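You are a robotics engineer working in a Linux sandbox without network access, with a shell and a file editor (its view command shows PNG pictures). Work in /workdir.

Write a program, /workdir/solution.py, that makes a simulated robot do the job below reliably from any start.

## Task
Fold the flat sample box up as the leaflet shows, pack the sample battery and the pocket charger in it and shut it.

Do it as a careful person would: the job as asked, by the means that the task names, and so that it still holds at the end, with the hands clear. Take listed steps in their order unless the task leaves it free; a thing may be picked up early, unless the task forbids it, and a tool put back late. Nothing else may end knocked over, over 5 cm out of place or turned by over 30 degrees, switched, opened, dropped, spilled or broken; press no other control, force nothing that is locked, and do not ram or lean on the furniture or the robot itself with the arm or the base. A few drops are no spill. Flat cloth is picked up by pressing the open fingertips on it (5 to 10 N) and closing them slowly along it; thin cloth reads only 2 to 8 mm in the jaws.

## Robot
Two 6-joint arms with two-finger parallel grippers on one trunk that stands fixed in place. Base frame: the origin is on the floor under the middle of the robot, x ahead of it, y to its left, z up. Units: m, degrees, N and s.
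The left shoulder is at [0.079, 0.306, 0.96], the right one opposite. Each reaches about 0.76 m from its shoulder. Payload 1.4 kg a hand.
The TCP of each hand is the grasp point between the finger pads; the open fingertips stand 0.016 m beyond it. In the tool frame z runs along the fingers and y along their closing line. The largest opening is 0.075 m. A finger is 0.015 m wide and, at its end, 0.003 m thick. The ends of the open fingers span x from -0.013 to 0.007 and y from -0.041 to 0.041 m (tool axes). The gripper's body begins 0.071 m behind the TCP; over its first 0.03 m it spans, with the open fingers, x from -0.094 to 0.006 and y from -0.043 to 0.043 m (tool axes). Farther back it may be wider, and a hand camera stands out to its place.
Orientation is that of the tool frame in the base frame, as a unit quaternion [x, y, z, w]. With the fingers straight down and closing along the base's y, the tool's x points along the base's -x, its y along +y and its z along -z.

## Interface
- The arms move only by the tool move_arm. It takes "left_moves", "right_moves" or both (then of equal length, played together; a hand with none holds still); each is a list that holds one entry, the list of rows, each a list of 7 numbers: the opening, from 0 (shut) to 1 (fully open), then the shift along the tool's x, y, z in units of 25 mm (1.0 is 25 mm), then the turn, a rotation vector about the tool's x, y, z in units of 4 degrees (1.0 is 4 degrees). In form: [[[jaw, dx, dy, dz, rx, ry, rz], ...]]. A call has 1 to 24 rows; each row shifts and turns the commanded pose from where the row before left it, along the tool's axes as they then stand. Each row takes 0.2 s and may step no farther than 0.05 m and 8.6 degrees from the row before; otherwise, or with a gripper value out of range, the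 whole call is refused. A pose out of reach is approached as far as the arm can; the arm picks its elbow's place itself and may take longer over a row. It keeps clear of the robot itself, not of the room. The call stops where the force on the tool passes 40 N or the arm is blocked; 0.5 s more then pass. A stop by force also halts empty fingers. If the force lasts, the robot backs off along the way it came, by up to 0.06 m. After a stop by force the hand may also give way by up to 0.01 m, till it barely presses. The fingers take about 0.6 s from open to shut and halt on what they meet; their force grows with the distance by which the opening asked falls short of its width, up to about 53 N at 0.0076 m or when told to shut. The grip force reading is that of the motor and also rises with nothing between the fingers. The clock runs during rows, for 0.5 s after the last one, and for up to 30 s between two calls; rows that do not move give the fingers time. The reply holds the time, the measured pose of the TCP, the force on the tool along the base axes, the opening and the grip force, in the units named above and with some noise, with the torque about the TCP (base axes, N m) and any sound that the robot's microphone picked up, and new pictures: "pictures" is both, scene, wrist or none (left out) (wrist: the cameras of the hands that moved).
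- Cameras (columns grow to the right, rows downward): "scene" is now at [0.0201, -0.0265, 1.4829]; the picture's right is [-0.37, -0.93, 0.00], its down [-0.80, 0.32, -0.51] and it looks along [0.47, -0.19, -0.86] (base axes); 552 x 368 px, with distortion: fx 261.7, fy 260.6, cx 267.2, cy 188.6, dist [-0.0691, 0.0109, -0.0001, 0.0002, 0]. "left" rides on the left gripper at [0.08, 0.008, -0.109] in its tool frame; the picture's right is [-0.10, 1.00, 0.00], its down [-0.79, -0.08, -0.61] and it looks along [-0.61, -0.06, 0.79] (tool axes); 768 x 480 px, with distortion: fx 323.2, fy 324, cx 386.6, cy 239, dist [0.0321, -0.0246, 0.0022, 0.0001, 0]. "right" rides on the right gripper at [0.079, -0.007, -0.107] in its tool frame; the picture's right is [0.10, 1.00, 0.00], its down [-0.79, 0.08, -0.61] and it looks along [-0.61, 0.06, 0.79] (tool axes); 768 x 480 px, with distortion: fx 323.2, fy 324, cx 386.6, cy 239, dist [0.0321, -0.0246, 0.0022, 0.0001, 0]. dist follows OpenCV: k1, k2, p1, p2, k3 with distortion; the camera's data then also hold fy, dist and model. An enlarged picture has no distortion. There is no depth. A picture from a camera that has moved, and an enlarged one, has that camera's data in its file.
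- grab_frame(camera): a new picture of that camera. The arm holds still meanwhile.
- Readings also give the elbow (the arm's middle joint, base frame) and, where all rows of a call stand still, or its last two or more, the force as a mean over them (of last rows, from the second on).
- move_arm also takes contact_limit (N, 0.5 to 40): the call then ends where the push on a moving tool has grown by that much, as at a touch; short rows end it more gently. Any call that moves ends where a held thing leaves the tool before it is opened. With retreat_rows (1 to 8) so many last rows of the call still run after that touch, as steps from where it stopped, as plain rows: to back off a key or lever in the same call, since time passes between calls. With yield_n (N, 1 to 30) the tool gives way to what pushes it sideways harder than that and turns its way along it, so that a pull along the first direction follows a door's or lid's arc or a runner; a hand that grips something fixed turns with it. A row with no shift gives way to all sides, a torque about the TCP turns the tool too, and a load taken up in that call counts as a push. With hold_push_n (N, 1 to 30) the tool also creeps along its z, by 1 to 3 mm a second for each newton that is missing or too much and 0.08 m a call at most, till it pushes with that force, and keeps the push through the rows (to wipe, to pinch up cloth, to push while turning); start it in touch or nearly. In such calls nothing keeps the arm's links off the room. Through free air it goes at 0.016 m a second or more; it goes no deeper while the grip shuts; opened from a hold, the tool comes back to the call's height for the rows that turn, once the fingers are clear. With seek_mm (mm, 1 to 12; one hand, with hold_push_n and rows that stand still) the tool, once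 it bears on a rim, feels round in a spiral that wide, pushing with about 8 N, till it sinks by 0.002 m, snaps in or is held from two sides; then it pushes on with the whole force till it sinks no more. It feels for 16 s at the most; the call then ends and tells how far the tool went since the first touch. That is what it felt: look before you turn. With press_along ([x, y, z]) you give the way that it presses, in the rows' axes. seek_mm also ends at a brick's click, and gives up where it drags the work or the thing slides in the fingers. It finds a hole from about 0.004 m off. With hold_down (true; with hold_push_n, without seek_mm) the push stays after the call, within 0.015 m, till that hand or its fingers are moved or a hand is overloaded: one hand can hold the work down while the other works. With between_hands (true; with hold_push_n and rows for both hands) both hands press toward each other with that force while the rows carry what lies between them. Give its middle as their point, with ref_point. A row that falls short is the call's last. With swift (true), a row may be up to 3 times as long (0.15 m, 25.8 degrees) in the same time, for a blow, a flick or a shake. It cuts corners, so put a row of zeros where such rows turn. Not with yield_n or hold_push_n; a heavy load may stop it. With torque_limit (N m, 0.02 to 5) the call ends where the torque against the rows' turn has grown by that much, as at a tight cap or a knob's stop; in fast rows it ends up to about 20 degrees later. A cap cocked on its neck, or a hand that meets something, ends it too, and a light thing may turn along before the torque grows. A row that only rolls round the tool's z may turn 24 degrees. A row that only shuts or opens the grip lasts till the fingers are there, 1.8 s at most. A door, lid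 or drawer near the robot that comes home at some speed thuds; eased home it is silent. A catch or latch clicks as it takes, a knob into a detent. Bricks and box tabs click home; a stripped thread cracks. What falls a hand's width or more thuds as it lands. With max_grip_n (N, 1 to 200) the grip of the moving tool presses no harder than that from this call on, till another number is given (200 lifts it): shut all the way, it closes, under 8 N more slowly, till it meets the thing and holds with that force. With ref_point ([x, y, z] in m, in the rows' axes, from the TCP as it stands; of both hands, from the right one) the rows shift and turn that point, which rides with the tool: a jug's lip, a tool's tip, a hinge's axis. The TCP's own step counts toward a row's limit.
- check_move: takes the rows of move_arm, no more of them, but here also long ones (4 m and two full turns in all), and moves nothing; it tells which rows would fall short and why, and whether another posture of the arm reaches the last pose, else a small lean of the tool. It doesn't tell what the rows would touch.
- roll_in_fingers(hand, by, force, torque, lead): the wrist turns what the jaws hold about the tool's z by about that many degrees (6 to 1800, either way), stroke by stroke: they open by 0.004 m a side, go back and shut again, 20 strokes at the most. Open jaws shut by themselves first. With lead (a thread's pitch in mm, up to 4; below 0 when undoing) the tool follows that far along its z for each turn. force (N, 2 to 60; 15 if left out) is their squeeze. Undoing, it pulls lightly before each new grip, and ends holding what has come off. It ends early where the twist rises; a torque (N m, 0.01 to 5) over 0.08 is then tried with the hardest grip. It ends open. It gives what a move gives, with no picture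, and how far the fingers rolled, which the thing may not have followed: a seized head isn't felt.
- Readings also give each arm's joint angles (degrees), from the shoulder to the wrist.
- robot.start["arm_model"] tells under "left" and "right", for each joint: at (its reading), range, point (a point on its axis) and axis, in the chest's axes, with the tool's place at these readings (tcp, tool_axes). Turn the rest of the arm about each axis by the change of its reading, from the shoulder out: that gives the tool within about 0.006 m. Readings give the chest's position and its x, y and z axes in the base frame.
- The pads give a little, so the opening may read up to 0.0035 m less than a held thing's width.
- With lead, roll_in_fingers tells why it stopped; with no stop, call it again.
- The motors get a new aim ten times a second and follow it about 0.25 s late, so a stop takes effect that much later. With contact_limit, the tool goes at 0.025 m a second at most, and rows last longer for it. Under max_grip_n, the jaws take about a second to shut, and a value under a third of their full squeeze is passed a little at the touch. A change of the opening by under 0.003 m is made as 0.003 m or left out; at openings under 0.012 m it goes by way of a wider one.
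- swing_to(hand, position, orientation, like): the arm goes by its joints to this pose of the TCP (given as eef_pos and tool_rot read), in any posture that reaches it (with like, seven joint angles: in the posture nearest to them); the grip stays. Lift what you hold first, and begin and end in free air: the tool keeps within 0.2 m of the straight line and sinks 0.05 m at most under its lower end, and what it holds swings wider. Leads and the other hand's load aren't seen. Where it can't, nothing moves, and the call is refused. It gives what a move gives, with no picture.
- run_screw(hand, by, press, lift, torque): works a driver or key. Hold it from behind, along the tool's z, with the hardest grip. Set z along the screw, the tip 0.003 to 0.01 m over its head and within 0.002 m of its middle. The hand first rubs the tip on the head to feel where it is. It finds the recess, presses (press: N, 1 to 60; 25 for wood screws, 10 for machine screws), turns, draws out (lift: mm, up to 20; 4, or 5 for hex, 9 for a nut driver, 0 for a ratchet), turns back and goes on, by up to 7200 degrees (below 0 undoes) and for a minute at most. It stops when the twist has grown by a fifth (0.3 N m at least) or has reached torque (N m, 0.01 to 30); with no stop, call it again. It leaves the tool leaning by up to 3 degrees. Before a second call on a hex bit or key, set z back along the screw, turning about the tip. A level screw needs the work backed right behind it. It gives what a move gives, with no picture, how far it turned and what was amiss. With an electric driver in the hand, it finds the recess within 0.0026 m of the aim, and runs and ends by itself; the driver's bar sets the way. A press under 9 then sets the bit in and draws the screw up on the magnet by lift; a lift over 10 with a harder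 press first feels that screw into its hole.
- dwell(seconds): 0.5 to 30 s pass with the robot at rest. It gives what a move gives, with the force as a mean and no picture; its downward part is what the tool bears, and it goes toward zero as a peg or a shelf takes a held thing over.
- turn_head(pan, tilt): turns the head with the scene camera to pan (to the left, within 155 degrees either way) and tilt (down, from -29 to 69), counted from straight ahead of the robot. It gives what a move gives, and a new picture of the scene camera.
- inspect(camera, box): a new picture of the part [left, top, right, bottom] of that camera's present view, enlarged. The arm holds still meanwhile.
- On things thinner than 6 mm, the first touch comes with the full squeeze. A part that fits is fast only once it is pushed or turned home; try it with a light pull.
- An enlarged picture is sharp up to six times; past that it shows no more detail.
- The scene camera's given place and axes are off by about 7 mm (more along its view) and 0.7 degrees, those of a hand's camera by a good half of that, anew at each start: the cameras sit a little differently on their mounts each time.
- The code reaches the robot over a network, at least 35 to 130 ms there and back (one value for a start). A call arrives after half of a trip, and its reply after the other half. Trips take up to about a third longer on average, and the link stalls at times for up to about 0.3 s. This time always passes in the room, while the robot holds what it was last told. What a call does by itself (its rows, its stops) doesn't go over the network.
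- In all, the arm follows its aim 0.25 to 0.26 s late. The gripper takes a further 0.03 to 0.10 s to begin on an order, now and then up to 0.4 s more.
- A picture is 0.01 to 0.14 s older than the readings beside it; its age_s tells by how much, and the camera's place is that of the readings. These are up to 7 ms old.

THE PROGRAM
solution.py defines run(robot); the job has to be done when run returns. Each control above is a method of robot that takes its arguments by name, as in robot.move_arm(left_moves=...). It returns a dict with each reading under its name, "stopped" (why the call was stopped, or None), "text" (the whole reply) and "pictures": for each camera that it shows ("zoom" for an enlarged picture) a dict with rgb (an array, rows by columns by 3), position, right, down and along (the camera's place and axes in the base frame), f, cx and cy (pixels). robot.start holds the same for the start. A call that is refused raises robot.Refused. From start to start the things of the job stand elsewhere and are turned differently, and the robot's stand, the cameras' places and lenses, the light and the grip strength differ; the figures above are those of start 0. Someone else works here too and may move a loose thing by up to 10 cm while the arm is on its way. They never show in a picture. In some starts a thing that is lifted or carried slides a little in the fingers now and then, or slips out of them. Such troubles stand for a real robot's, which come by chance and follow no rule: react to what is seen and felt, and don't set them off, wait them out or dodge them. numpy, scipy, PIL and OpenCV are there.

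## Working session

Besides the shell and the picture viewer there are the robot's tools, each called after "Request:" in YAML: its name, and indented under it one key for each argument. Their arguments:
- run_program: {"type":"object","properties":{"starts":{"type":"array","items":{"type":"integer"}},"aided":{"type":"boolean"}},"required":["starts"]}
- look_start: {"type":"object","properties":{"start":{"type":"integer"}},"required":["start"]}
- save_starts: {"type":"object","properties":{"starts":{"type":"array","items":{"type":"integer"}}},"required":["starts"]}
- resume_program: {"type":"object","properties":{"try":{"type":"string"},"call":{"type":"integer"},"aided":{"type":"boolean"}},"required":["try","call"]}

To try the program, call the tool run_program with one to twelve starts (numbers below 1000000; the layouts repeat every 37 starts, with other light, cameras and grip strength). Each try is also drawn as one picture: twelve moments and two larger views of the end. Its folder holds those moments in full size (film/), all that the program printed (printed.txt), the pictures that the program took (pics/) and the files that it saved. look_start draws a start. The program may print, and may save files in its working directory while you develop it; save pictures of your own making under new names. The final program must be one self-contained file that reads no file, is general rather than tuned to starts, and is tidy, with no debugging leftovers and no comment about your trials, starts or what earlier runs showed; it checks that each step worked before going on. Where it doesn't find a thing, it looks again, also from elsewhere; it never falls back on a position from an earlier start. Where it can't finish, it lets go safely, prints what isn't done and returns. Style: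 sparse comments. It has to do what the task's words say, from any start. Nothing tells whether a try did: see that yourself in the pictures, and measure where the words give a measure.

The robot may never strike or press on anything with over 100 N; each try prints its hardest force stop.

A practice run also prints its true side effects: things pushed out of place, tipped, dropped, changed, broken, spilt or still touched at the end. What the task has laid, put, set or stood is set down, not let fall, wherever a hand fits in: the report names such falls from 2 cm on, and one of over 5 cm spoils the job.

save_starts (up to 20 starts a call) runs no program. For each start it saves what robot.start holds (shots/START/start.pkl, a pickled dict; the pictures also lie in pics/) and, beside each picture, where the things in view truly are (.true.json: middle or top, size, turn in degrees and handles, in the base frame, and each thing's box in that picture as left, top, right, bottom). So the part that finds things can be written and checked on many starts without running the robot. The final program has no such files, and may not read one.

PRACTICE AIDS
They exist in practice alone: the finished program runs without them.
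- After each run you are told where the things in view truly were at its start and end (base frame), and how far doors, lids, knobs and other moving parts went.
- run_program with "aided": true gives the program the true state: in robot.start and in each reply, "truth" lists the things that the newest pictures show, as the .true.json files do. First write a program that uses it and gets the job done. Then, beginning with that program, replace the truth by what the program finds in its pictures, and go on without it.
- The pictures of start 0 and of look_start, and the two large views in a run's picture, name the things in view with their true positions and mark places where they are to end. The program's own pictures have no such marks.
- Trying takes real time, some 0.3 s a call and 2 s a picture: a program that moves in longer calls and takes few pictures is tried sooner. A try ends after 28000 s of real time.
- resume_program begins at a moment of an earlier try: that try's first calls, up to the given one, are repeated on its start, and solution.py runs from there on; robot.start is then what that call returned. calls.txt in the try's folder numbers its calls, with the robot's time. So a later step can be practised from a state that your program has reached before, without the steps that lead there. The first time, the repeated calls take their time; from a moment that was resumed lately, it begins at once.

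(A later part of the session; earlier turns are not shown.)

```bash
cd /workdir && cat src/a_arm.py src/b_rig.py
```

```text
"""Fold the flat sample box, pack the battery and the charger in it, and shut it."""
import collections
import copy
import itertools

import cv2
import numpy as np
from scipy.ndimage import map_coordinates
from scipy.spatial.transform import Rotation

X, Y, Z = np.eye(3)
ZERO = np.zeros(3)
TABLE = 0.74
HANDS = ('left', 'right')
OPENING = 0.075
TIP = 0.016 * Z
STIFFNESS = np.array([80, 80, 80, 10, 10, 10.0])


def vec(*values):
    return np.array(values, float)


def unit(v):
    return np.asarray(v, float) / np.linalg.norm(v)


def cross(a, b):
    return np.stack([a[..., 1] * b[..., 2] - a[..., 2] * b[..., 1],
                     a[..., 2] * b[..., 0] - a[..., 0] * b[..., 2],
                     a[..., 0] * b[..., 1] - a[..., 1] * b[..., 0]], -1)


def expm(v):
    return cv2.Rodrigues(np.asarray(v, float))[0]


def logm(R):
    return Rotation.from_matrix(R).as_rotvec()


def rot(axis, degrees):
    return expm(axis * np.radians(degrees))


def sincos(degrees):
    return np.sin(np.radians(degrees)), np.cos(np.radians(degrees))


def wrap(degrees, period=360):
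    return (degrees + period / 2) % period - period / 2


def tool(azimuth, tilt=0, roll=0):
    """Fingers down, the hand's camera looking toward azimuth, fingers tilted that way."""
    return rot(Z, azimuth) @ rot(Y, -tilt) @ np.diag([-1.0, 1, -1]) @ rot(Z, roll)


def tool_axes(x, z):
    return np.c_[x, cross(z, x), z]


def climb(score, x, steps, rounds=4):
    """Pattern search for the highest score, with steps that halve from round to round."""
    best = score(x)
    for size in 0.5 ** np.arange(rounds):
        better = True
        while better:
            better = False
            for step in np.vstack([steps, -steps]) * size:
                while (value := score(x + step)) > best:
                    x, best, better = x + step, value, True
    return x, best


class Hitch(Exception):
    """A step cannot go on as planned."""


class Pose:
    """A place for the fingertips (or the point `at` beside them), and the force they exert."""

    def __init__(self, point, R, jaw=None, force=ZERO, at=ZERO):
        self.tip, self.R, self.jaw, self.force, self.at = point - R @ at, R, jaw, force, at

    def but(self, shift=ZERO, jaw=None, force=ZERO):
        jaw = self.jaw if jaw is None else jaw
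        return Pose(self.tip + self.R @ self.at + shift, self.R, jaw, force, self.at)


# The hand and forearm as balls (x, y, z, radius in mm), each set in its own link's frame.
FINGER = np.array([[0, 1, -5, 4], [-5, 3, -15, 6], [2, 4, -28, 5], [-20, 4, -28, 6], [0, 8, -50, 8],
                   [-20, 8, -50, 9], [-40, 8, -52, 7], [-3, 13, -75, 11], [-30, 13, -75, 13],
                   [-57, 13, -75, 13], [-84, 13, -78, 10]]) / 1e3
GUARD = np.array([[-9, 22, -6, 4], [-61, 8, -30, 3]]) / 1e3
PALM = np.array([[x, 23, z, 18] for x in (-74, -44, -14) for z in (-107, -135)]
                + [[-96, 24, -77, 5], [-7, 40, -93, 5], [-75, 48, -93, 4], [-45, 4, -169, 29],
                   [-92, 11, -128, 4], [-26, 18, -147, 10], [30, 0, -140, 9], [50, 8, -135, 8],
                   [88, 3, -137, 19]]) / 1e3
WRIST = np.array([[4, 30, 12, 30], [14, 41, -13, 16], [1, 11, -3, 29], [-13, 38, -12, 20]]) / 1e3
LINK = np.array([[-17, -3, 2, 49], [-80, 12, -78, 20], [-66, -6, -62, 39], [-11, 15, -9, 35],
                 [19, 0, 6, 47], [-74, 0, -39, 33]]) / 1e3
FOREARM = np.array([[-47, 0, 21, 39], [-104, 0, 25, 38], [-150, 0, 23, 42],
                    [-196, 0, 21, 55]]) / 1e3
HAND_BALLS = 2 * (len(FINGER) + len(PALM))
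SOLID = slice(0, -2 * len(GUARD))


def gap(a, b):
    squares = (a[:, None, :3] ** 2).sum(2) + (b[:, :3] ** 2).sum(1) - 2 * a[:, :3] @ b[:, :3].T
    return (np.sqrt(np.maximum(squares, 0)) - a[:, 3:] - b[:, 3]).min()


def trunk_gap(balls):
    dx, dz = balls[:, 0] - 0.166, balls[:, 2] - 0.868
    outside = np.hypot(np.maximum(dx, 0), np.maximum(dz, 0))
    return (outside + np.minimum(np.maximum(dx, dz), 0) - balls[:, 3]).min()


class Arm:
    """Kinematics of one arm, with the learnt difference between its readings and the truth."""
    JOINTS = [0, 1, 3, 4, 5, 6]

    def __init__(self, start, name):
        model, chest = start['arm_model'][name], np.array(start['chest position'])
        at, axis, point, limits = (np.array(model[k])[self.JOINTS]
                                   for k in ('at', 'axis', 'point', 'range'))
        self.name, self.side, self.flip = name, 1 if name == 'left' else -1, np.ones(3)
        self.at, self.limits = np.radians(at), np.radians(limits + [0.7, -0.7]).T
        self.axis, self.point = np.array([unit(a) for a in axis]), point + chest
        self.tcp = model['tcp'] + chest
        self.R0 = Rotation.from_matrix(np.array(model['tool_axes']).T).as_matrix()
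        self.error = np.zeros(9)  # six joint offsets and a shift of the whole arm
        self.doubt = np.diag([.015, .012, .012, .04, .04, .03, .013, .013, .006]) ** 2
        self.mounts, self.sightings = [], 0
        self.read(start)
        self.command, self.aim, self.jaw = (self.p, self.R), self.q, min(1, self.width / OPENING)

    def mirror(self):
        m = self.flip = vec(1, -1, 1)
        self.side, self.axis, self.point = -self.side, -self.axis * m, self.point * m
        (self.tcp, self.R0), (self.p, self.R), self.command = (
            (p * m, R * np.outer(m, m))
            for p, R in ((self.tcp, self.R0), (self.p, self.R), self.command))

    def read(self, reply):
        m = self.flip
        self.p = reply[self.name + '_eef_pos'] * m
        self.R = Rotation.from_quat(reply[self.name + '_tool_rot']).as_matrix() * np.outer(m, m)
        self.width = reply[self.name + '_grip_width']
        self.joints = np.array(reply[self.name + '_joint angles'])
        self.q = self.ik(self.p, self.R, np.radians(self.joints[self.JOINTS]))[0]

    def fk(self, q):
        R, t, points, axes = np.eye(3), ZERO, np.empty((6, 3)), np.empty((6, 3))
        for k in range(6):
            points[k], axes[k] = R @ self.point[k] + t, R @ self.axis[k]
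            R = R @ expm(self.axis[k] * (q[k] - self.at[k]))
            t = points[k] - R @ self.point[k]
        return R @ self.tcp + t, R @ self.R0, points, axes

    def ik(self, p, R, q, offsets=0):
        for _ in range(25):
            tcp, S, points, axes = self.fk(q + offsets)
            miss = np.concatenate([p - tcp, 0.2 * logm(R @ S.T)])
            if miss @ miss < 1e-9:
                break
            J = np.vstack([cross(axes, tcp - points).T, 0.2 * axes.T])
            step = np.linalg.solve(J.T @ J + 1e-5 * np.eye(6), J.T @ miss)
            q = np.clip(q + step * min(1, 0.4 / np.abs(step).max()), *self.limits)
        return q, np.linalg.norm(miss)

    def real(self, q=None):
        p, R = self.fk((self.q if q is None else q) + self.error[:6])[:2]
        return p + R @ TIP + self.error[6:], R

    def solve(self, tip, R, seed=None):
        """The joint readings at which the fingertips truly lie at this pose, and the miss."""
        if seed is None:
            heading = np.arctan2(0.3 - tip[1] * self.side, tip[0] - 0.06)
            seed = np.r_[heading, np.radians([35, 90, 35, 90, 0])]
            roll = logm(self.fk(seed)[1].T @ R)[2] * (self.axis[5] @ self.R0[:, 2])
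            seed[5] = np.clip(roll, -1.9, 1.9)
        return self.ik(tip - R @ TIP - self.error[6:], R, seed, self.error[:6])

    def jacobian(self, q, at=ZERO):
        tcp, R, points, axes = self.fk(q + self.error[:6])
        return np.vstack([cross(axes, tcp + R @ (TIP + at) - points).T, axes.T])

    def loaded(self, q, pose):
        """The command under which the soft joints rest at q and exert the pose's force."""
        return np.clip(q + self.jacobian(q, pose.at)[:3].T @ pose.force / STIFFNESS, *self.limits)

    def felt(self, at=ZERO):
        torque = STIFFNESS * (self.ik(*self.command, self.q)[0] - self.q)
        weight = 1 / vec(1, 1, 1, .12, .12, .12)
        J = self.jacobian(self.q, at)[:3].T
        return np.linalg.lstsq(J * weight[:, None], torque * weight, rcond=None)[0]

    def learn(self, tip, R, noise):
        p, S = self.real()
        H = np.c_[self.jacobian(self.q), np.eye(6)[:, :3]]
        miss = np.r_[tip - p, logm(R @ S.T)]
        spread = H @ self.doubt @ H.T + noise + np.diag([.001] * 3 + [.007] * 3) ** 2
        if miss @ np.linalg.solve(spread, miss) < 60:
            gain = self.doubt @ H.T @ np.linalg.inv(spread)
            self.error, self.doubt = self.error + gain @ miss, self.doubt - gain @ H @ self.doubt
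            self.sightings += 1

    def balls(self, q, jaw, true=True):
        """The arm's body, where it truly is or where the robot believes it to be."""
        p, R, points, axes = self.fk(q + self.error[:6] * true)
        tip, half, M = p + R @ TIP, R[:, 1] * jaw * OPENING / 2, R * [1, -1, 1]
        forearm = cross(unit(points[3] - points[2]), axes[3])
        wrist, link, fore = (np.c_[cross(y, z), y, z] for y, z in
                             ((axes[4], axes[5]), (axes[3], axes[4]), (axes[3], forearm)))
        parts = ((FINGER, tip + half, R), (FINGER, tip - half, M), (PALM, tip, R), (PALM, tip, M),
                 (WRIST, points[4], wrist), (LINK, points[3], link), (FOREARM, points[3], fore),
                 (GUARD, tip + half, R), (GUARD, tip - half, M))
        centres = np.concatenate([origin + b[:, :3] @ S.T for b, origin, S in parts])
        return np.c_[centres + self.error[6:] * true, np.concatenate([b[:, 3] for b, *_ in parts])]

    def body(self, q, jaw, command=None):
        return self.balls(q, jaw), self.balls(q if command is None else command, jaw, False)

    def outline(self):
        """The whole arm as balls, for leaving it out of a picture."""
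        joints = self.fk(self.q)[2]
        return np.r_[self.balls(self.q, self.width / OPENING, False)[SOLID],
                     np.c_[np.linspace(joints[1], joints[2], 8), [0.05] * 8],
                     np.c_[np.linspace(joints[2], joints[3], 8), [0.045] * 8]]
def room(body, other, obstacles):
    """How far an arm is from the other arm, the trunk and the obstacles."""
    true, believed = body
    return min(gap(true, other[0]) - 0.004, gap(believed, other[1]) - 0.01, trunk_gap(believed),
               gap(true[SOLID], obstacles) + 0.005)


class Rig:
    """Moves the arms through true poses. Left and right swap when the world is mirrored."""

    def __init__(self, robot):
        self.robot, self.clicks = robot, 0
        self.left, self.right = self.arms = [Arm(robot.start, name) for name in HANDS]

    def obstacles(self):
        return np.zeros((1, 4))

    def other(self, arm):
        return self.right if arm is self.left else self.left

    def call(self, control, **arguments):
        try:
            reply = getattr(self.robot, control)(**arguments)
        except self.robot.Refused as refusal:
            raise Hitch(str(refusal))
        if 'left_eef_pos' in reply:
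            for arm in self.arms:
                arm.read(reply)
        self.clicks += str(reply.get('heard')).count('click')
        return reply

    def wait(self, seconds):
        self.call('dwell', seconds=seconds)

    def legs(self, arm, way, q=None):
        jaw = arm.jaw
        for pose in way:
            q, miss = arm.solve(pose.tip, pose.R, q)
            if miss > 0.02:
                raise Hitch('a pose is out of reach')
            jaw = jaw if pose.jaw is None else pose.jaw
            yield q, arm.loaded(q, pose), jaw

    def rows(self, ways, step, turn):
        """The rows of each arm, each with the aim and command that it leaves behind."""
        length = max(map(len, ways.values()))
        legs = [self.legs(arm, way + way[-1:] * (length - len(way)), arm.aim)
                for arm, way in ways.items()]
        rows, now = {arm: [] for arm in ways}, {arm: arm.command for arm in ways}
        for leg in zip(*legs):
            moves = {}
            for arm, (q, command, jaw) in zip(ways, leg):
                (p, R), (goal, S) = now[arm], arm.fk(command)[:2]
                moves[arm] = q, jaw, goal - p, logm(R.T @ S)
            count = 1 + int(max(max(np.linalg.norm(shift) / step,
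                                    np.degrees(np.linalg.norm(spin)) / turn)
                                for _, _, shift, spin in moves.values()))
            for arm, (q, jaw, shift, spin) in moves.items():
                for _ in range(count):
                    p, R = now[arm]
                    row = np.r_[jaw, R.T @ shift * arm.flip / 0.025 / count,
                                np.degrees(spin) * arm.flip * arm.flip[1] / 4 / count]
                    now[arm] = p + shift / count, R @ expm(spin / count)
                    rows[arm].append((row.tolist(), q, now[arm]))
        return rows

    def go(self, ways, step=0.02, turn=8, **options):
        """Plays a list of poses for each arm in ways, pose by pose together."""
        rows = self.rows(ways, step, turn)
        for first in range(0, max(map(len, rows.values())), 24):
            played = {arm: rows[arm][first:first + 24] for arm in rows}
            moves = {arm.name + '_moves': [[row for row, *_ in played[arm]]] for arm in rows}
            reply = self.call('move_arm', **moves, **options)
            trouble = None
            for arm in rows:
                row, arm.aim, arm.command = played[arm][-1]
                arm.jaw = row[0]
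                short = [reply[key] for key in reply if key.startswith(arm.name + ' hand')]
                if short or reply['stopped']:
                    arm.aim, arm.command = arm.q, (arm.p, arm.R)
                    trouble = reply['stopped'] or short[0]
            if trouble:
                raise Hitch(trouble)

    def route(self, arm, goal, jaw):
        """A path of the joints to goal, with detours where the direct one is tight."""
        other, obstacles, random = self.other(arm), self.obstacles(), np.random.default_rng(0)
        other = other.body(other.aim, other.jaw)

        def space(q):
            body = arm.body(q, jaw)
            lowest = (body[0][SOLID, 2] - body[0][SOLID, 3]).min()
            return min(room(body, other, obstacles), lowest - TABLE + 0.005)

        def shifted(q, shift):
            tip, R = arm.real(q)
            return arm.solve(tip + shift, R, q)[0]

        def astray(q):
            return shifted(q, random.normal(vec(0, 0.04 * arm.side, 0.06), 0.04))

        def detours():
            yield []
            for up in (0.04, 0.08, 0.13, 0.2):
                yield [shifted((arm.aim + goal) / 2, up * Z)]
                yield [shifted(arm.aim, up * Z), shifted(goal, up * Z)]
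            for _ in range(60):
                a, b = astray(arm.aim), astray(goal)
                yield [a, b]
                yield [a, np.clip(random.normal(astray((a + b) / 2), 0.15), *arm.limits), b]

        def points(via, step):
            path = [arm.aim, *via, goal]
            return [a + (b - a) * u for a, b in zip(path, path[1:]) for u in
                    np.linspace(0, 1, int(np.abs(b - a) @ [5, 5, 4, 2.5, 2, 1] / step) + 2)[1:]]

        ends = [(arm.real(q)[0], space(q)) for q in (arm.aim, goal)]
        best, best_slack = [], -1
        for via in detours():
            slack = 1
            for q in points(via, 0.25)[:-1]:
                tip = arm.real(q)[0]
                wanted = min(there + 0.15 * np.linalg.norm(tip - end) for end, there in ends)
                slack = min(slack, space(q) - min(0.025, wanted - 0.002))
                if slack < best_slack:
                    break
            if slack > best_slack:
                best, best_slack = via, slack
            if slack >= 0:
                break
        return points(best, 0.8)

    def travel(self, goals):
        """Takes one arm after the other through free air to its goal."""
        for arm, pose in goals.items():
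            q, miss = arm.solve(pose.tip, pose.R)
            if miss > 0.02:
                raise Hitch('a pose is out of reach')
            jaw = arm.jaw if pose.jaw is None else pose.jaw
            path = self.route(arm, q, max(jaw, arm.jaw))
            self.go({arm: [Pose(*arm.real(q), jaw) for q in path]}, step=0.048, turn=8.5)

    def park(self):
        for arm in sorted(self.arms, key=lambda arm: -arm.p[2]):
            rest = vec(0.27, 0.5 * arm.side, 0.96)
            if np.linalg.norm(arm.real()[0] - rest) > 0.05:
                self.travel({arm: Pose(rest, tool(0), 0)})

    def reset_commands(self):
        """Makes the robot's commanded poses the ones that are kept here."""
        for arm in self.arms:
            arm.aim, arm.command = arm.q, arm.fk(arm.q)[:2]
            p, R = arm.command
            orientation = Rotation.from_matrix(R * np.outer(arm.flip, arm.flip)).as_quat()
            self.call('swing_to', hand=arm.name, position=(p * arm.flip).tolist(),
                      orientation=orientation.tolist(), like=arm.joints.tolist())

    def let_go(self):
        """Opens what is gripped and backs both hands off along their fingers."""
        for arm in sorted(self.arms, key=lambda arm: -arm.p[2]):
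            tip, R = arm.real()
            if tip[2] < TABLE + 0.2 or arm.width > 0.001:
                jaw = min(1, arm.width / OPENING + 0.25) if arm.width > 0.001 else 0
                here, back = Pose(tip, R, jaw), -0.04 * R[:, 2]
                arm.aim = arm.q
                for way in ([Pose(tip, R), here, here, here], [here.but(back)],
                            [here.but(back + 0.03 * Z)]):
                    try:
                        self.go({arm: way}, max_grip_n=200)
                    except Hitch:
                        continue
```

```bash
cd /workdir && cat src/c_box.py src/d_sight.py
```

```text
Panel = collections.namedtuple('Panel', 'parent hinge axis outline')
CARD = 0.0015  # half the card's thickness
FRONT = ('front wall', 'wall top', 'inner wall')
BACK = ('back wall', 'lid', 'flap')


def part(kind, sx):
    return ('far ' if sx > 0 else 'near ') + kind


def cut_panels():
    """The flat blank about the middle of its floor: x to the far side, y to the lid."""
    panels = {}

    def add(name, parent, outward, corners):
        outline = np.c_[cv2.convexHull(np.float32(corners))[:, 0], np.zeros(len(corners))] / 1e3
        panels[name] = Panel(parent, outward * (outline @ outward).min(), cross(outward, Z), outline)

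    for name, parent, (y0, y1), (x0, x1) in (
            ('floor', None, (-66.5, 66.5), (86.5, 86.5)),
            ('front wall', 'floor', (-66.5, -124.7), (88, 88)),
            ('wall top', 'front wall', (-124.7, -131.6), (86.5, 86.5)),
            ('inner wall', 'wall top', (-131.6, -189.2), (83.7, 81.2)),
            ('back wall', 'floor', (66.5, 124.4), (86.3, 86.3)),
            ('lid', 'back wall', (124.4, 247.5), (82.4, 82.4)),
            ('flap', 'lid', (247.5, 297.8), (76.8, 65.4))):
        add(name, parent, Y * np.sign(y1), [(x0, y0), (x1, y1), (-x1, y1), (-x0, y0)])
    side = np.array([(86.5, -63.3), (144.5, -63.3), (144.5, 63.3), (86.5, 63.3)])
    ear = np.array([(90, 63.3), (142.8, 63.3), (142.8, 104), (133, 124), (90, 124)])
    wing = np.array([(82, 132), (91.5, 133.5), (103, 142), (115.5, 158), (131, 185), (131, 222),
                     (82, 241)])
    for sx in (1, -1):
        add(part('side', sx), 'floor', X * sx, side * [sx, 1])
        add(part('front ear', sx), part('side', sx), -Y, ear * [sx, -1])
        add(part('back ear', sx), part('side', sx), Y, ear * [sx, 1])
        add(part('wing', sx), 'lid', X * sx, wing * [sx, 1])
    return panels


def edge_samples(outline, step, trim):
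    """Points along an anticlockwise outline, their outward normals and the lengths they cover."""
    samples = []
    for a, b in zip(outline, np.roll(outline, -1, 0)):
        length = np.linalg.norm(b - a)
        if length > 0.009:
            count, along = max(2, int(length / step)), (b - a) / length
            samples += [(a + along * u, cross(along, Z), length / count)
                        for u in np.linspace(trim, length - trim, count)]
    return [np.array(column) for column in zip(*samples)]


def area_samples(outline, step=0.016):
    low, high = outline.min(0), outline.max(0)
    xs, ys = (np.linspace(a, b, int((b - a) / step) + 2) for a, b in zip(low[:2], high[:2]))
    polygon = np.float32(outline[:, :2])
    return np.array([(x, y, 0) for x in xs for y in ys
                     if cv2.pointPolygonTest(polygon, (x, y), True) > -0.003])


PANELS = cut_panels()
EDGES = {name: edge_samples(panel.outline, 0.009, 0.004) for name, panel in PANELS.items()}
AREAS = {name: area_samples(panel.outline) for name, panel in PANELS.items()}
HALF_OUTLINE = np.array([
    (32, -189.2), (34, -192.4), (62, -192.4), (64, -189.2), (81.2, -189.2), (83.7, -131.6),
    (88, -126.5), (90, -124), (133, -124), (142.8, -104), (142.8, -64.3), (144.5, -64.3),
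    (144.5, 64.3), (142.8, 64.3), (142.8, 104), (133, 124), (90, 124), (86.3, 125.6), (82.4, 132),
    (91.5, 133.5), (103, 142), (115.5, 158), (131, 185), (131, 222), (82.4, 241), (82.4, 248.7),
    (76.8, 248.7), (65.4, 297.8)]) @ np.eye(3)[:2] / 1e3
OUTLINE = edge_samples(np.r_[HALF_OUTLINE, HALF_OUTLINE[::-1] * [-1, 1, 1]], 0.004, 0.003)


class Box:
    """The box at a place (x, y, yaw) with its creases at given angles."""

    def __init__(self, place, angles=()):
        self.place, self.B = np.array(place, float), rot(Z, place[2])
        self.angles = {**dict.fromkeys(PANELS, 0.0), **dict(angles)}
        self.frames = {None: (self.B, vec(*place[:2], TABLE + CARD))}

    def __getitem__(self, name):
        return self.angles[name]

    def moved(self, place):
        return Box(place, self.angles)

    def bent(self, names, *angles):
        names = [names] if isinstance(names, str) else names
        return Box(self.place, {**self.angles, **dict(zip(names, angles))})

    def frame(self, name):
        if name not in self.frames:
            panel = PANELS[name]
            R, origin = self.frame(panel.parent)
            S = R @ rot(panel.axis, self[name]) if self[name] else R
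            self.frames[name] = S, origin + (R - S) @ panel.hinge
        return self.frames[name]

    def axes(self, name):
        return self.frame(name)[0].T

    def put(self, name, points):
        R, origin = self.frame(name)
        return origin + points @ R.T

    def at(self, name, x, y, z=0):
        return self.put(name, vec(x, y, z))

    def cloud(self, names=PANELS):
        points = np.concatenate([self.put(name, AREAS[name]) for name in names])
        return np.c_[points, np.zeros(len(points))]

    def solids(self):
        return [self.put(name, np.r_[panel.outline + CARD * Z, panel.outline - CARD * Z])
                for name, panel in PANELS.items()]

    def visible_edges(self, eye):
        """Points on the panels' edges that no other panel hides, with a step along each edge."""
        points = np.concatenate([self.put(name, EDGES[name][0]) for name in PANELS])
        steps = np.concatenate([cross(Z, normal) * length[:, None] @ self.axes(name)
                                for name, (_, normal, length) in EDGES.items()])
        seen = np.ones(len(points), bool)
        for name, (rim, normal, _) in EDGES.items():
            R, origin = self.frame(name)
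            local, viewer = (points - origin) @ R, (eye - origin) @ R
            behind = np.flatnonzero(local[:, 2] * np.sign(viewer[2]) < -0.002)
            local = local[behind]
            hits = local + (viewer - local) * local[:, 2:] / (local[:, 2:] - viewer[2])
            seen[behind[(hits @ normal.T < (rim * normal).sum(1)).all(1)]] = False
        return points[seen], steps[seen]


class Item:
    """A thing to pack: its size (length, width, height), and its place along the box's x."""

    def __init__(self, name, size, blue, berth):
        self.name, self.size, self.blue, self.berth = name, vec(*size), blue, berth
        self.place = None

    def moved(self, place):
        item = copy.copy(self)
        item.place = place
        return item

    def put(self, fractions):
        fractions = np.array(list(fractions))
        return vec(*self.place[:2], TABLE) + fractions * self.size @ rot(Z, self.place[2]).T

    def solids(self):
        return [self.put(itertools.product((-0.5, 0.5), (-0.5, 0.5), (0, 1)))]

    def cloud(self):
        points = self.put(itertools.product(np.linspace(-0.5, 0.5, 5), (-0.5, 0, 0.5), [1]))
        return np.c_[points, np.zeros(len(points))]
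APEX = vec(0.0059, 0, 0.0144)  # where the fingertips' outline peaks in a hand camera's picture


class Picture:
    def __init__(self, data, arms):
        flip = arms[0].flip
        self.rgb, self.position = data['rgb'], data['position'] * flip
        self.axes = (np.array([data[key] for key in ('right', 'down', 'along')]) * flip).T
        self.f, self.centre = vec(data['f'], data.get('fy', data['f'])), vec(data['cx'], data['cy'])
        self.dist = np.array(data.get('dist', [0] * 5), float)
        self.size = np.array(self.rgb.shape[1::-1])
        self.clear = np.ones(self.rgb.shape[:2], np.uint8)
        for arm in arms:
            self.hide(arm.outline())

    def hide(self, balls):
        for (x, y, z), radius in zip((balls[:, :3] - self.position) @ self.axes, balls[:, 3]):
            if z > radius + 0.04 and np.hypot(x, y) < 2.5 * z:
                radius = (radius + min(0.016, 0.08 * z)) * np.linalg.norm([x, y, z]) / z ** 2
                centre = self.centre + self.f * vec(x, y) / z
                cv2.circle(self.clear, centre.astype(int).tolist(), int(radius * self.f[0]), 0, -1)

    def moved(self, shift, turn):
        picture = copy.copy(self)
        picture.position, picture.axes = self.position + shift, turn @ self.axes
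        return picture

    def project(self, points):
        local = (points - self.position) @ self.axes
        x, y = np.moveaxis(local[..., :2] / np.maximum(local[..., 2:], 1e-3), -1, 0)
        k1, k2, p1, p2, _ = self.dist
        r = np.minimum(x * x + y * y, 3)
        k = 1 + k1 * r + k2 * r * r
        return self.centre + self.f * np.stack([x * k + 2 * p1 * x * y + p2 * (r + 2 * x * x),
                                                y * k + 2 * p2 * x * y + p1 * (r + 2 * y * y)], -1)

    def ray(self, pixel):
        plain = cv2.undistortPoints(((pixel - self.centre) / self.f)[None, None], np.eye(3), self.dist)
        return self.axes @ np.r_[plain[0, 0], 1]

    def align(self, box, reaches):
        """Moves the camera till the flat blank's outline fits; also gives the fit's information."""
        rgb = self.rgb.astype(np.float32)
        white = np.median(rgb[rgb[..., 2] >= np.percentile(rgb[..., 2], 75)], 0)
        warmth = cv2.GaussianBlur(rgb[..., 0] / white[0] - rgb[..., 2] / white[2], (0, 0), 0.7)
        light = (rgb / white).mean(2)
        rim, outward = box.put('floor', OUTLINE[0] + CARD * Z), OUTLINE[1] @ box.B.T
        picture = self
        for reach in reaches:
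            pixels = picture.project(rim)
            inside = ((pixels > 4) & (pixels < self.size - 5)).all(1)
            if inside.sum() < 40:
                return None
            points, normals, pixels = rim[inside], outward[inside], pixels[inside]
            along = picture.project(points + 0.001 * cross(Z, normals)) - pixels
            across = along[:, ::-1] * [1, -1] / np.linalg.norm(along, axis=1)[:, None]
            out = picture.project(points + 0.001 * normals) - pixels
            across *= np.sign((across * out).sum(1))[:, None]
            scan = np.arange(-reach - 2, reach + 2.01, 0.5)
            profile = sample(warmth, pixels[:, None] + across[:, None] * scan[:, None])
            drop, scan = profile[:, :-4] - profile[:, 4:], scan[2:-2]
            peak = np.argmax(drop * (1 - 0.3 * np.abs(scan) / reach), 1).clip(1, len(scan) - 2)
            a, b, c = (drop[np.arange(len(peak)), peak + k] for k in (-1, 0, 1))
            found = scan[peak] + 0.25 * np.clip((a - c) / np.minimum(a - 2 * b + c, -1e-6), -2, 2)
            good = (b > 0.08) & (sample(light, pixels + across * (found + 7)[:, None]) > 0.45)
            trust = good * np.where(((points - picture.position) * normals).sum(1) < 0, 0.3, 1)
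            J = np.stack([((picture.moved(d[:3], expm(d[3:])).project(points) - pixels) * across)
                          .sum(1) / 1e-4 for d in np.eye(6) * 1e-4], 1)
            change, damping = np.zeros(6), np.diag([1, 1, 1, .04, .04, .04]) * (40 * reach) ** 2
            for _ in range(6):
                miss = found - J @ change
                weight = trust / (1 + (4 * miss / reach) ** 2) ** 2
                information = J.T @ (J * weight[:, None])
                change = np.linalg.solve(information + damping, J.T @ (weight * found))
            picture = picture.moved(change[:3], expm(change[3:]))
        fitting = (good & (np.abs(miss) < 1.5)).sum()
        return (picture, information) if fitting > max(60, 0.7 * good.sum()) else None

    def mount_error(self, arm):
        """How far the open fingertips show from where the camera's given place puts them."""
        light = cv2.GaussianBlur(self.rgb.max(2).astype(np.float32), (0, 0), 0.6)
        span, rays = arm.width + 0.003, []
        for sy in (-1, 1):
            u, v = self.project(arm.p + arm.R @ (APEX + sy * span / 2 * Y)).astype(int)
            window = cv2.resize(light[v - 40:v + 50, u - 40:u + 40], None, fx=4, fy=4,
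                                interpolation=cv2.INTER_CUBIC)
            dark, bright = np.percentile(window[-40:], 12), np.percentile(window[:120], 40)
            labels = cv2.connectedComponents(np.uint8(window < (dark + bright) / 2))[1]
            if bright < dark + 40 or not labels[-1].any():
                return None
            y, x = np.nonzero(labels == np.bincount(labels[-1])[1:].argmax() + 1)
            top = y < y.min() + 14
            if y.min() < 10 or not 100 < top.sum() < 450:
                return None
            ray = self.ray((vec(x[top].mean(), y[top].mean()) + 0.5) / 4 + (u - 40.5, v - 40.5))
            rays.append(ray @ arm.R / np.linalg.norm((ray @ arm.R)[::2]))
        apex = np.mean(rays, 0) * span / (rays[1][1] - rays[0][1])
        return (self.position - arm.p) @ arm.R + apex - APEX


def sample(image, pixels):
    return map_coordinates(image, [pixels[..., 1], pixels[..., 0]], order=1, mode='nearest')


def disc(radius):
    return cv2.getStructuringElement(cv2.MORPH_ELLIPSE, (2 * int(radius) + 1,) * 2)


class TopView:
    """A picture redrawn as it falls on the table, in colours relative to the table's."""

    def __init__(self, picture, low, high, scale):
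        self.eye, self.low, self.scale = picture.position, np.array(low), scale
        x, y = np.meshgrid(*(np.arange(a, b, scale) for a, b in zip(low, high)))
        self.grid = np.dstack([x, y])
        pixels = np.float32(picture.project(np.dstack([x, y, np.full_like(x, TABLE)])))
        rgb = np.float32(cv2.remap(picture.rgb, pixels, None, cv2.INTER_LINEAR))
        self.clear = cv2.remap(picture.clear, pixels, None, cv2.INTER_NEAREST) > 0
        shown = rgb[self.clear] if self.clear.any() else np.ones((1, 3))
        dim, bright = np.percentile(shown[:, 2], (60, 90))
        rgb /= np.maximum(np.median(shown[(shown[:, 2] >= dim) & (shown[:, 2] <= bright)], 0), 1)
        self.light, self.blue = rgb.mean(2), rgb[..., 2] - rgb[..., 0] > 0.14
        self.warmth = (rgb[..., 0] - rgb[..., 2]) / (rgb[..., 0] + rgb[..., 2] + 0.1)
        self.card = self.evidence(np.clip((self.warmth - 0.115) / 0.05, -1, 1))
        self.card[self.blue] = 0
        smooth = cv2.GaussianBlur(np.log(self.light + 0.1), (0, 0), 0.9)
        gx, gy = (cv2.Sobel(smooth, cv2.CV_32F, *d) * self.clear / 8 for d in ((1, 0), (0, 1)))
        self.slopes = [cv2.GaussianBlur(g, (0, 0), 1.2) for g in (gx * gx, gx * gy, gy * gy)]

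    def evidence(self, votes):
        return np.float32(np.where(self.clear, votes, 0))

    def pixels(self, points):
        rays = points - self.eye
        on_table = self.eye[:2] + rays[:, :2] * (TABLE - self.eye[2]) / np.minimum(rays[:, 2:], -0.01)
        return (on_table - self.low) / self.scale

    def silhouette(self, thing, shape=None, shift=0):
        mask = np.zeros(shape or self.light.shape, np.uint8)
        for solid in thing.solids():
            corners = np.int32((self.pixels(solid) + shift) * 16)
            cv2.fillConvexPoly(mask, cv2.convexHull(corners), 1, shift=4)
        return mask

    def cover(self, thing, evidence):
        """The area of the thing's outline that looks like it, less what does not, in mm2."""
        mask = self.silhouette(thing)
        return cv2.mean(evidence, mask)[0] * cv2.countNonZero(mask) * (1e3 * self.scale) ** 2

    def agreement(self, thing, evidence):
        """From 1 down: how well the outline is filled, and how free the band round it is."""
        mask = self.silhouette(thing)
        band = cv2.dilate(mask, disc(0.012 / self.scale)) > cv2.dilate(mask, disc(0.003 / self.scale))
        inside, outside = evidence[mask > 0], evidence[band]
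        return min(inside.sum() / (np.abs(inside).sum() + 0.02 * inside.size + 1),
                   -outside.sum() / (np.abs(outside).sum() + 1) + 0.2)

    def locate(self, thing, evidence, yaws, radius):
        """The thing at its best place in the whole view."""
        half, found = int(radius / self.scale), []
        shift = half - (thing.place[:2] - self.low) / self.scale
        for yaw in yaws:
            mask = self.silhouette(thing.moved(vec(*thing.place[:2], yaw)), (2 * half + 1,) * 2, shift)
            kernel = np.float32(2 * mask) - cv2.dilate(mask, disc(0.016 / self.scale))
            fit = cv2.filter2D(evidence, -1, kernel, borderType=cv2.BORDER_CONSTANT)
            _, score, _, (u, v) = cv2.minMaxLoc(fit)
            found.append((score, *self.grid[v, u], yaw))
        return thing.moved(vec(*max(found)[1:]))

    def settle(self, thing, evidence):
        steps = np.diag([3 * self.scale, 3 * self.scale, 3])
        return thing.moved(climb(lambda x: self.cover(thing.moved(x), evidence), thing.place, steps)[0])

    def match(self, box):
        points, steps = box.visible_edges(self.eye)
        pixels = self.pixels(points)
        along = self.pixels(points + steps) - pixels
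        length = np.linalg.norm(along, axis=1) + 1e-6
        (tx, ty), (xx, xy, yy) = along.T / length, (sample(g, pixels) for g in self.slopes)
        energy = np.maximum(ty * ty * xx - 2 * tx * ty * xy + tx * tx * yy, 0)
        edges = (energy / (energy + 0.02 ** 2) - 0.35) @ (length * (xx + yy > 0)) * 1e3 * self.scale
        sunk = max(0, TABLE - points[:, 2].min())
        return self.cover(box, self.card) + 5 * edges - 2e5 * sunk

    def fit(self, box, loose, groups=()):
        """Refines the place and the loose creases, after trying all angles for each group."""
        for group in groups:
            scan = np.arange(0, 110, (4, 10, 15)[len(group) - 1])
            tried = [box.bent(group, *a) for a in itertools.product(scan, repeat=len(group))]
            tried = sorted(tried, key=lambda b: -self.cover(b, self.card))[:60]
            tried = sorted(tried, key=lambda b: -self.match(b))[:len(group)] + [box]
            box = max((self.refine(b, group, 2) for b in tried), key=self.match)
        return self.refine(box, [name for name in PANELS if name in sum(groups, tuple(loose))], 4)

    def refine(self, box, names, rounds):
        def shaped(x):
            return box.moved(x[:3]).bent(names, *x[3:])

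        def score(x):
            return self.match(shaped(x)) - np.abs(x - start)[3:].sum()

        start = np.r_[box.place, [box[name] for name in names]]
        steps = list(np.diag([0.003, 0.003, 1.5] + [6] * len(names)))
        steps += [steps[3 + k] - steps[3 + names.index(PANELS[name].parent)]
                  for k, name in enumerate(names)
                  if PANELS[name].parent in names and name in FRONT + BACK]
        return shaped(climb(score, start, np.array(steps), rounds)[0])

    def looks_like(self, item):
        """Evidence for the item: its colour, and the label that this colour surrounds."""
        dark = (self.light < 0.6) & (self.warmth < 0.15) & ~self.blue
        mask = np.uint8((self.blue if item.blue else dark) & self.clear)
        for contour in cv2.findContours(mask, cv2.RETR_LIST, cv2.CHAIN_APPROX_SIMPLE)[0]:
            hull = cv2.convexHull(contour)
            if cv2.contourArea(hull) * self.scale ** 2 < 2 * item.size[0] * item.size[1]:
                cv2.fillConvexPoly(mask, hull, 1)
        return self.evidence(2.0 * mask - 1)


class Table:
    """The table's front edge, its free spots, and the leaflet as a wall of points."""

    def __init__(self, view, things):
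        taken = sum(cv2.dilate(view.silhouette(thing), disc(0.02 / view.scale)) for thing in things) > 0
        self.edge = self.front_edge(view, view.clear & ~taken)
        x, y = view.grid[..., 0], view.grid[..., 1]
        printed = (view.slopes[0] + view.slopes[2] > 0.03 ** 2) & view.clear & ~taken
        printed = np.uint8(printed & (x > self.edge + 0.1) & (np.abs(y) < 0.42))
        for operation in (cv2.MORPH_CLOSE, cv2.MORPH_OPEN):
            printed = cv2.morphologyEx(printed, operation, disc(0.012 / view.scale))
        feet = [view.grid[row, printed[row].argmax()] for row in np.flatnonzero(printed.any(1))[::4]]
        self.wall = np.array([(*foot, z, 0.01) for foot in feet if foot[0] < 0.8
                              for z in np.arange(TABLE, TABLE + 0.29, 0.028)] + [(1, 0, TABLE, 0)])
        bare = (view.light > 0.7) & (np.abs(view.warmth) < 0.07) & view.clear & (printed == 0)
        depth = cv2.distanceTransform(np.uint8((bare | taken) & (x > self.edge)), cv2.DIST_L2, 5)
        self.spots = view.grid[::3, ::3][depth[::3, ::3] * view.scale > 0.055]

    @staticmethod
    def front_edge(view, free):
        """The x of the farthest line across the view at which the light drops toward the robot."""
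        light = np.where(free, np.log(view.light + 0.1), np.nan)
        drop = np.roll(light, -2, 1) - np.roll(light, 2, 1)
        xs = np.arange(0.17, 0.42, 0.002)
        x, slope, y = np.meshgrid(xs, np.linspace(-0.04, 0.04, 9), np.arange(-0.4, 0.4, 0.01),
                                  indexing='ij')
        drops = sample(drop, (np.stack([x + slope * y, y], -1) - view.low) / view.scale)
        score = (np.nansum(drops.clip(-0.1, 0.4), 2) / (np.isfinite(drops).sum(2) + 2)).max(1)
        last = xs[score >= min(0.13, score.max())][-1]
        return xs[np.argmax(score * (xs > last - 0.02) * (xs <= last))]
```

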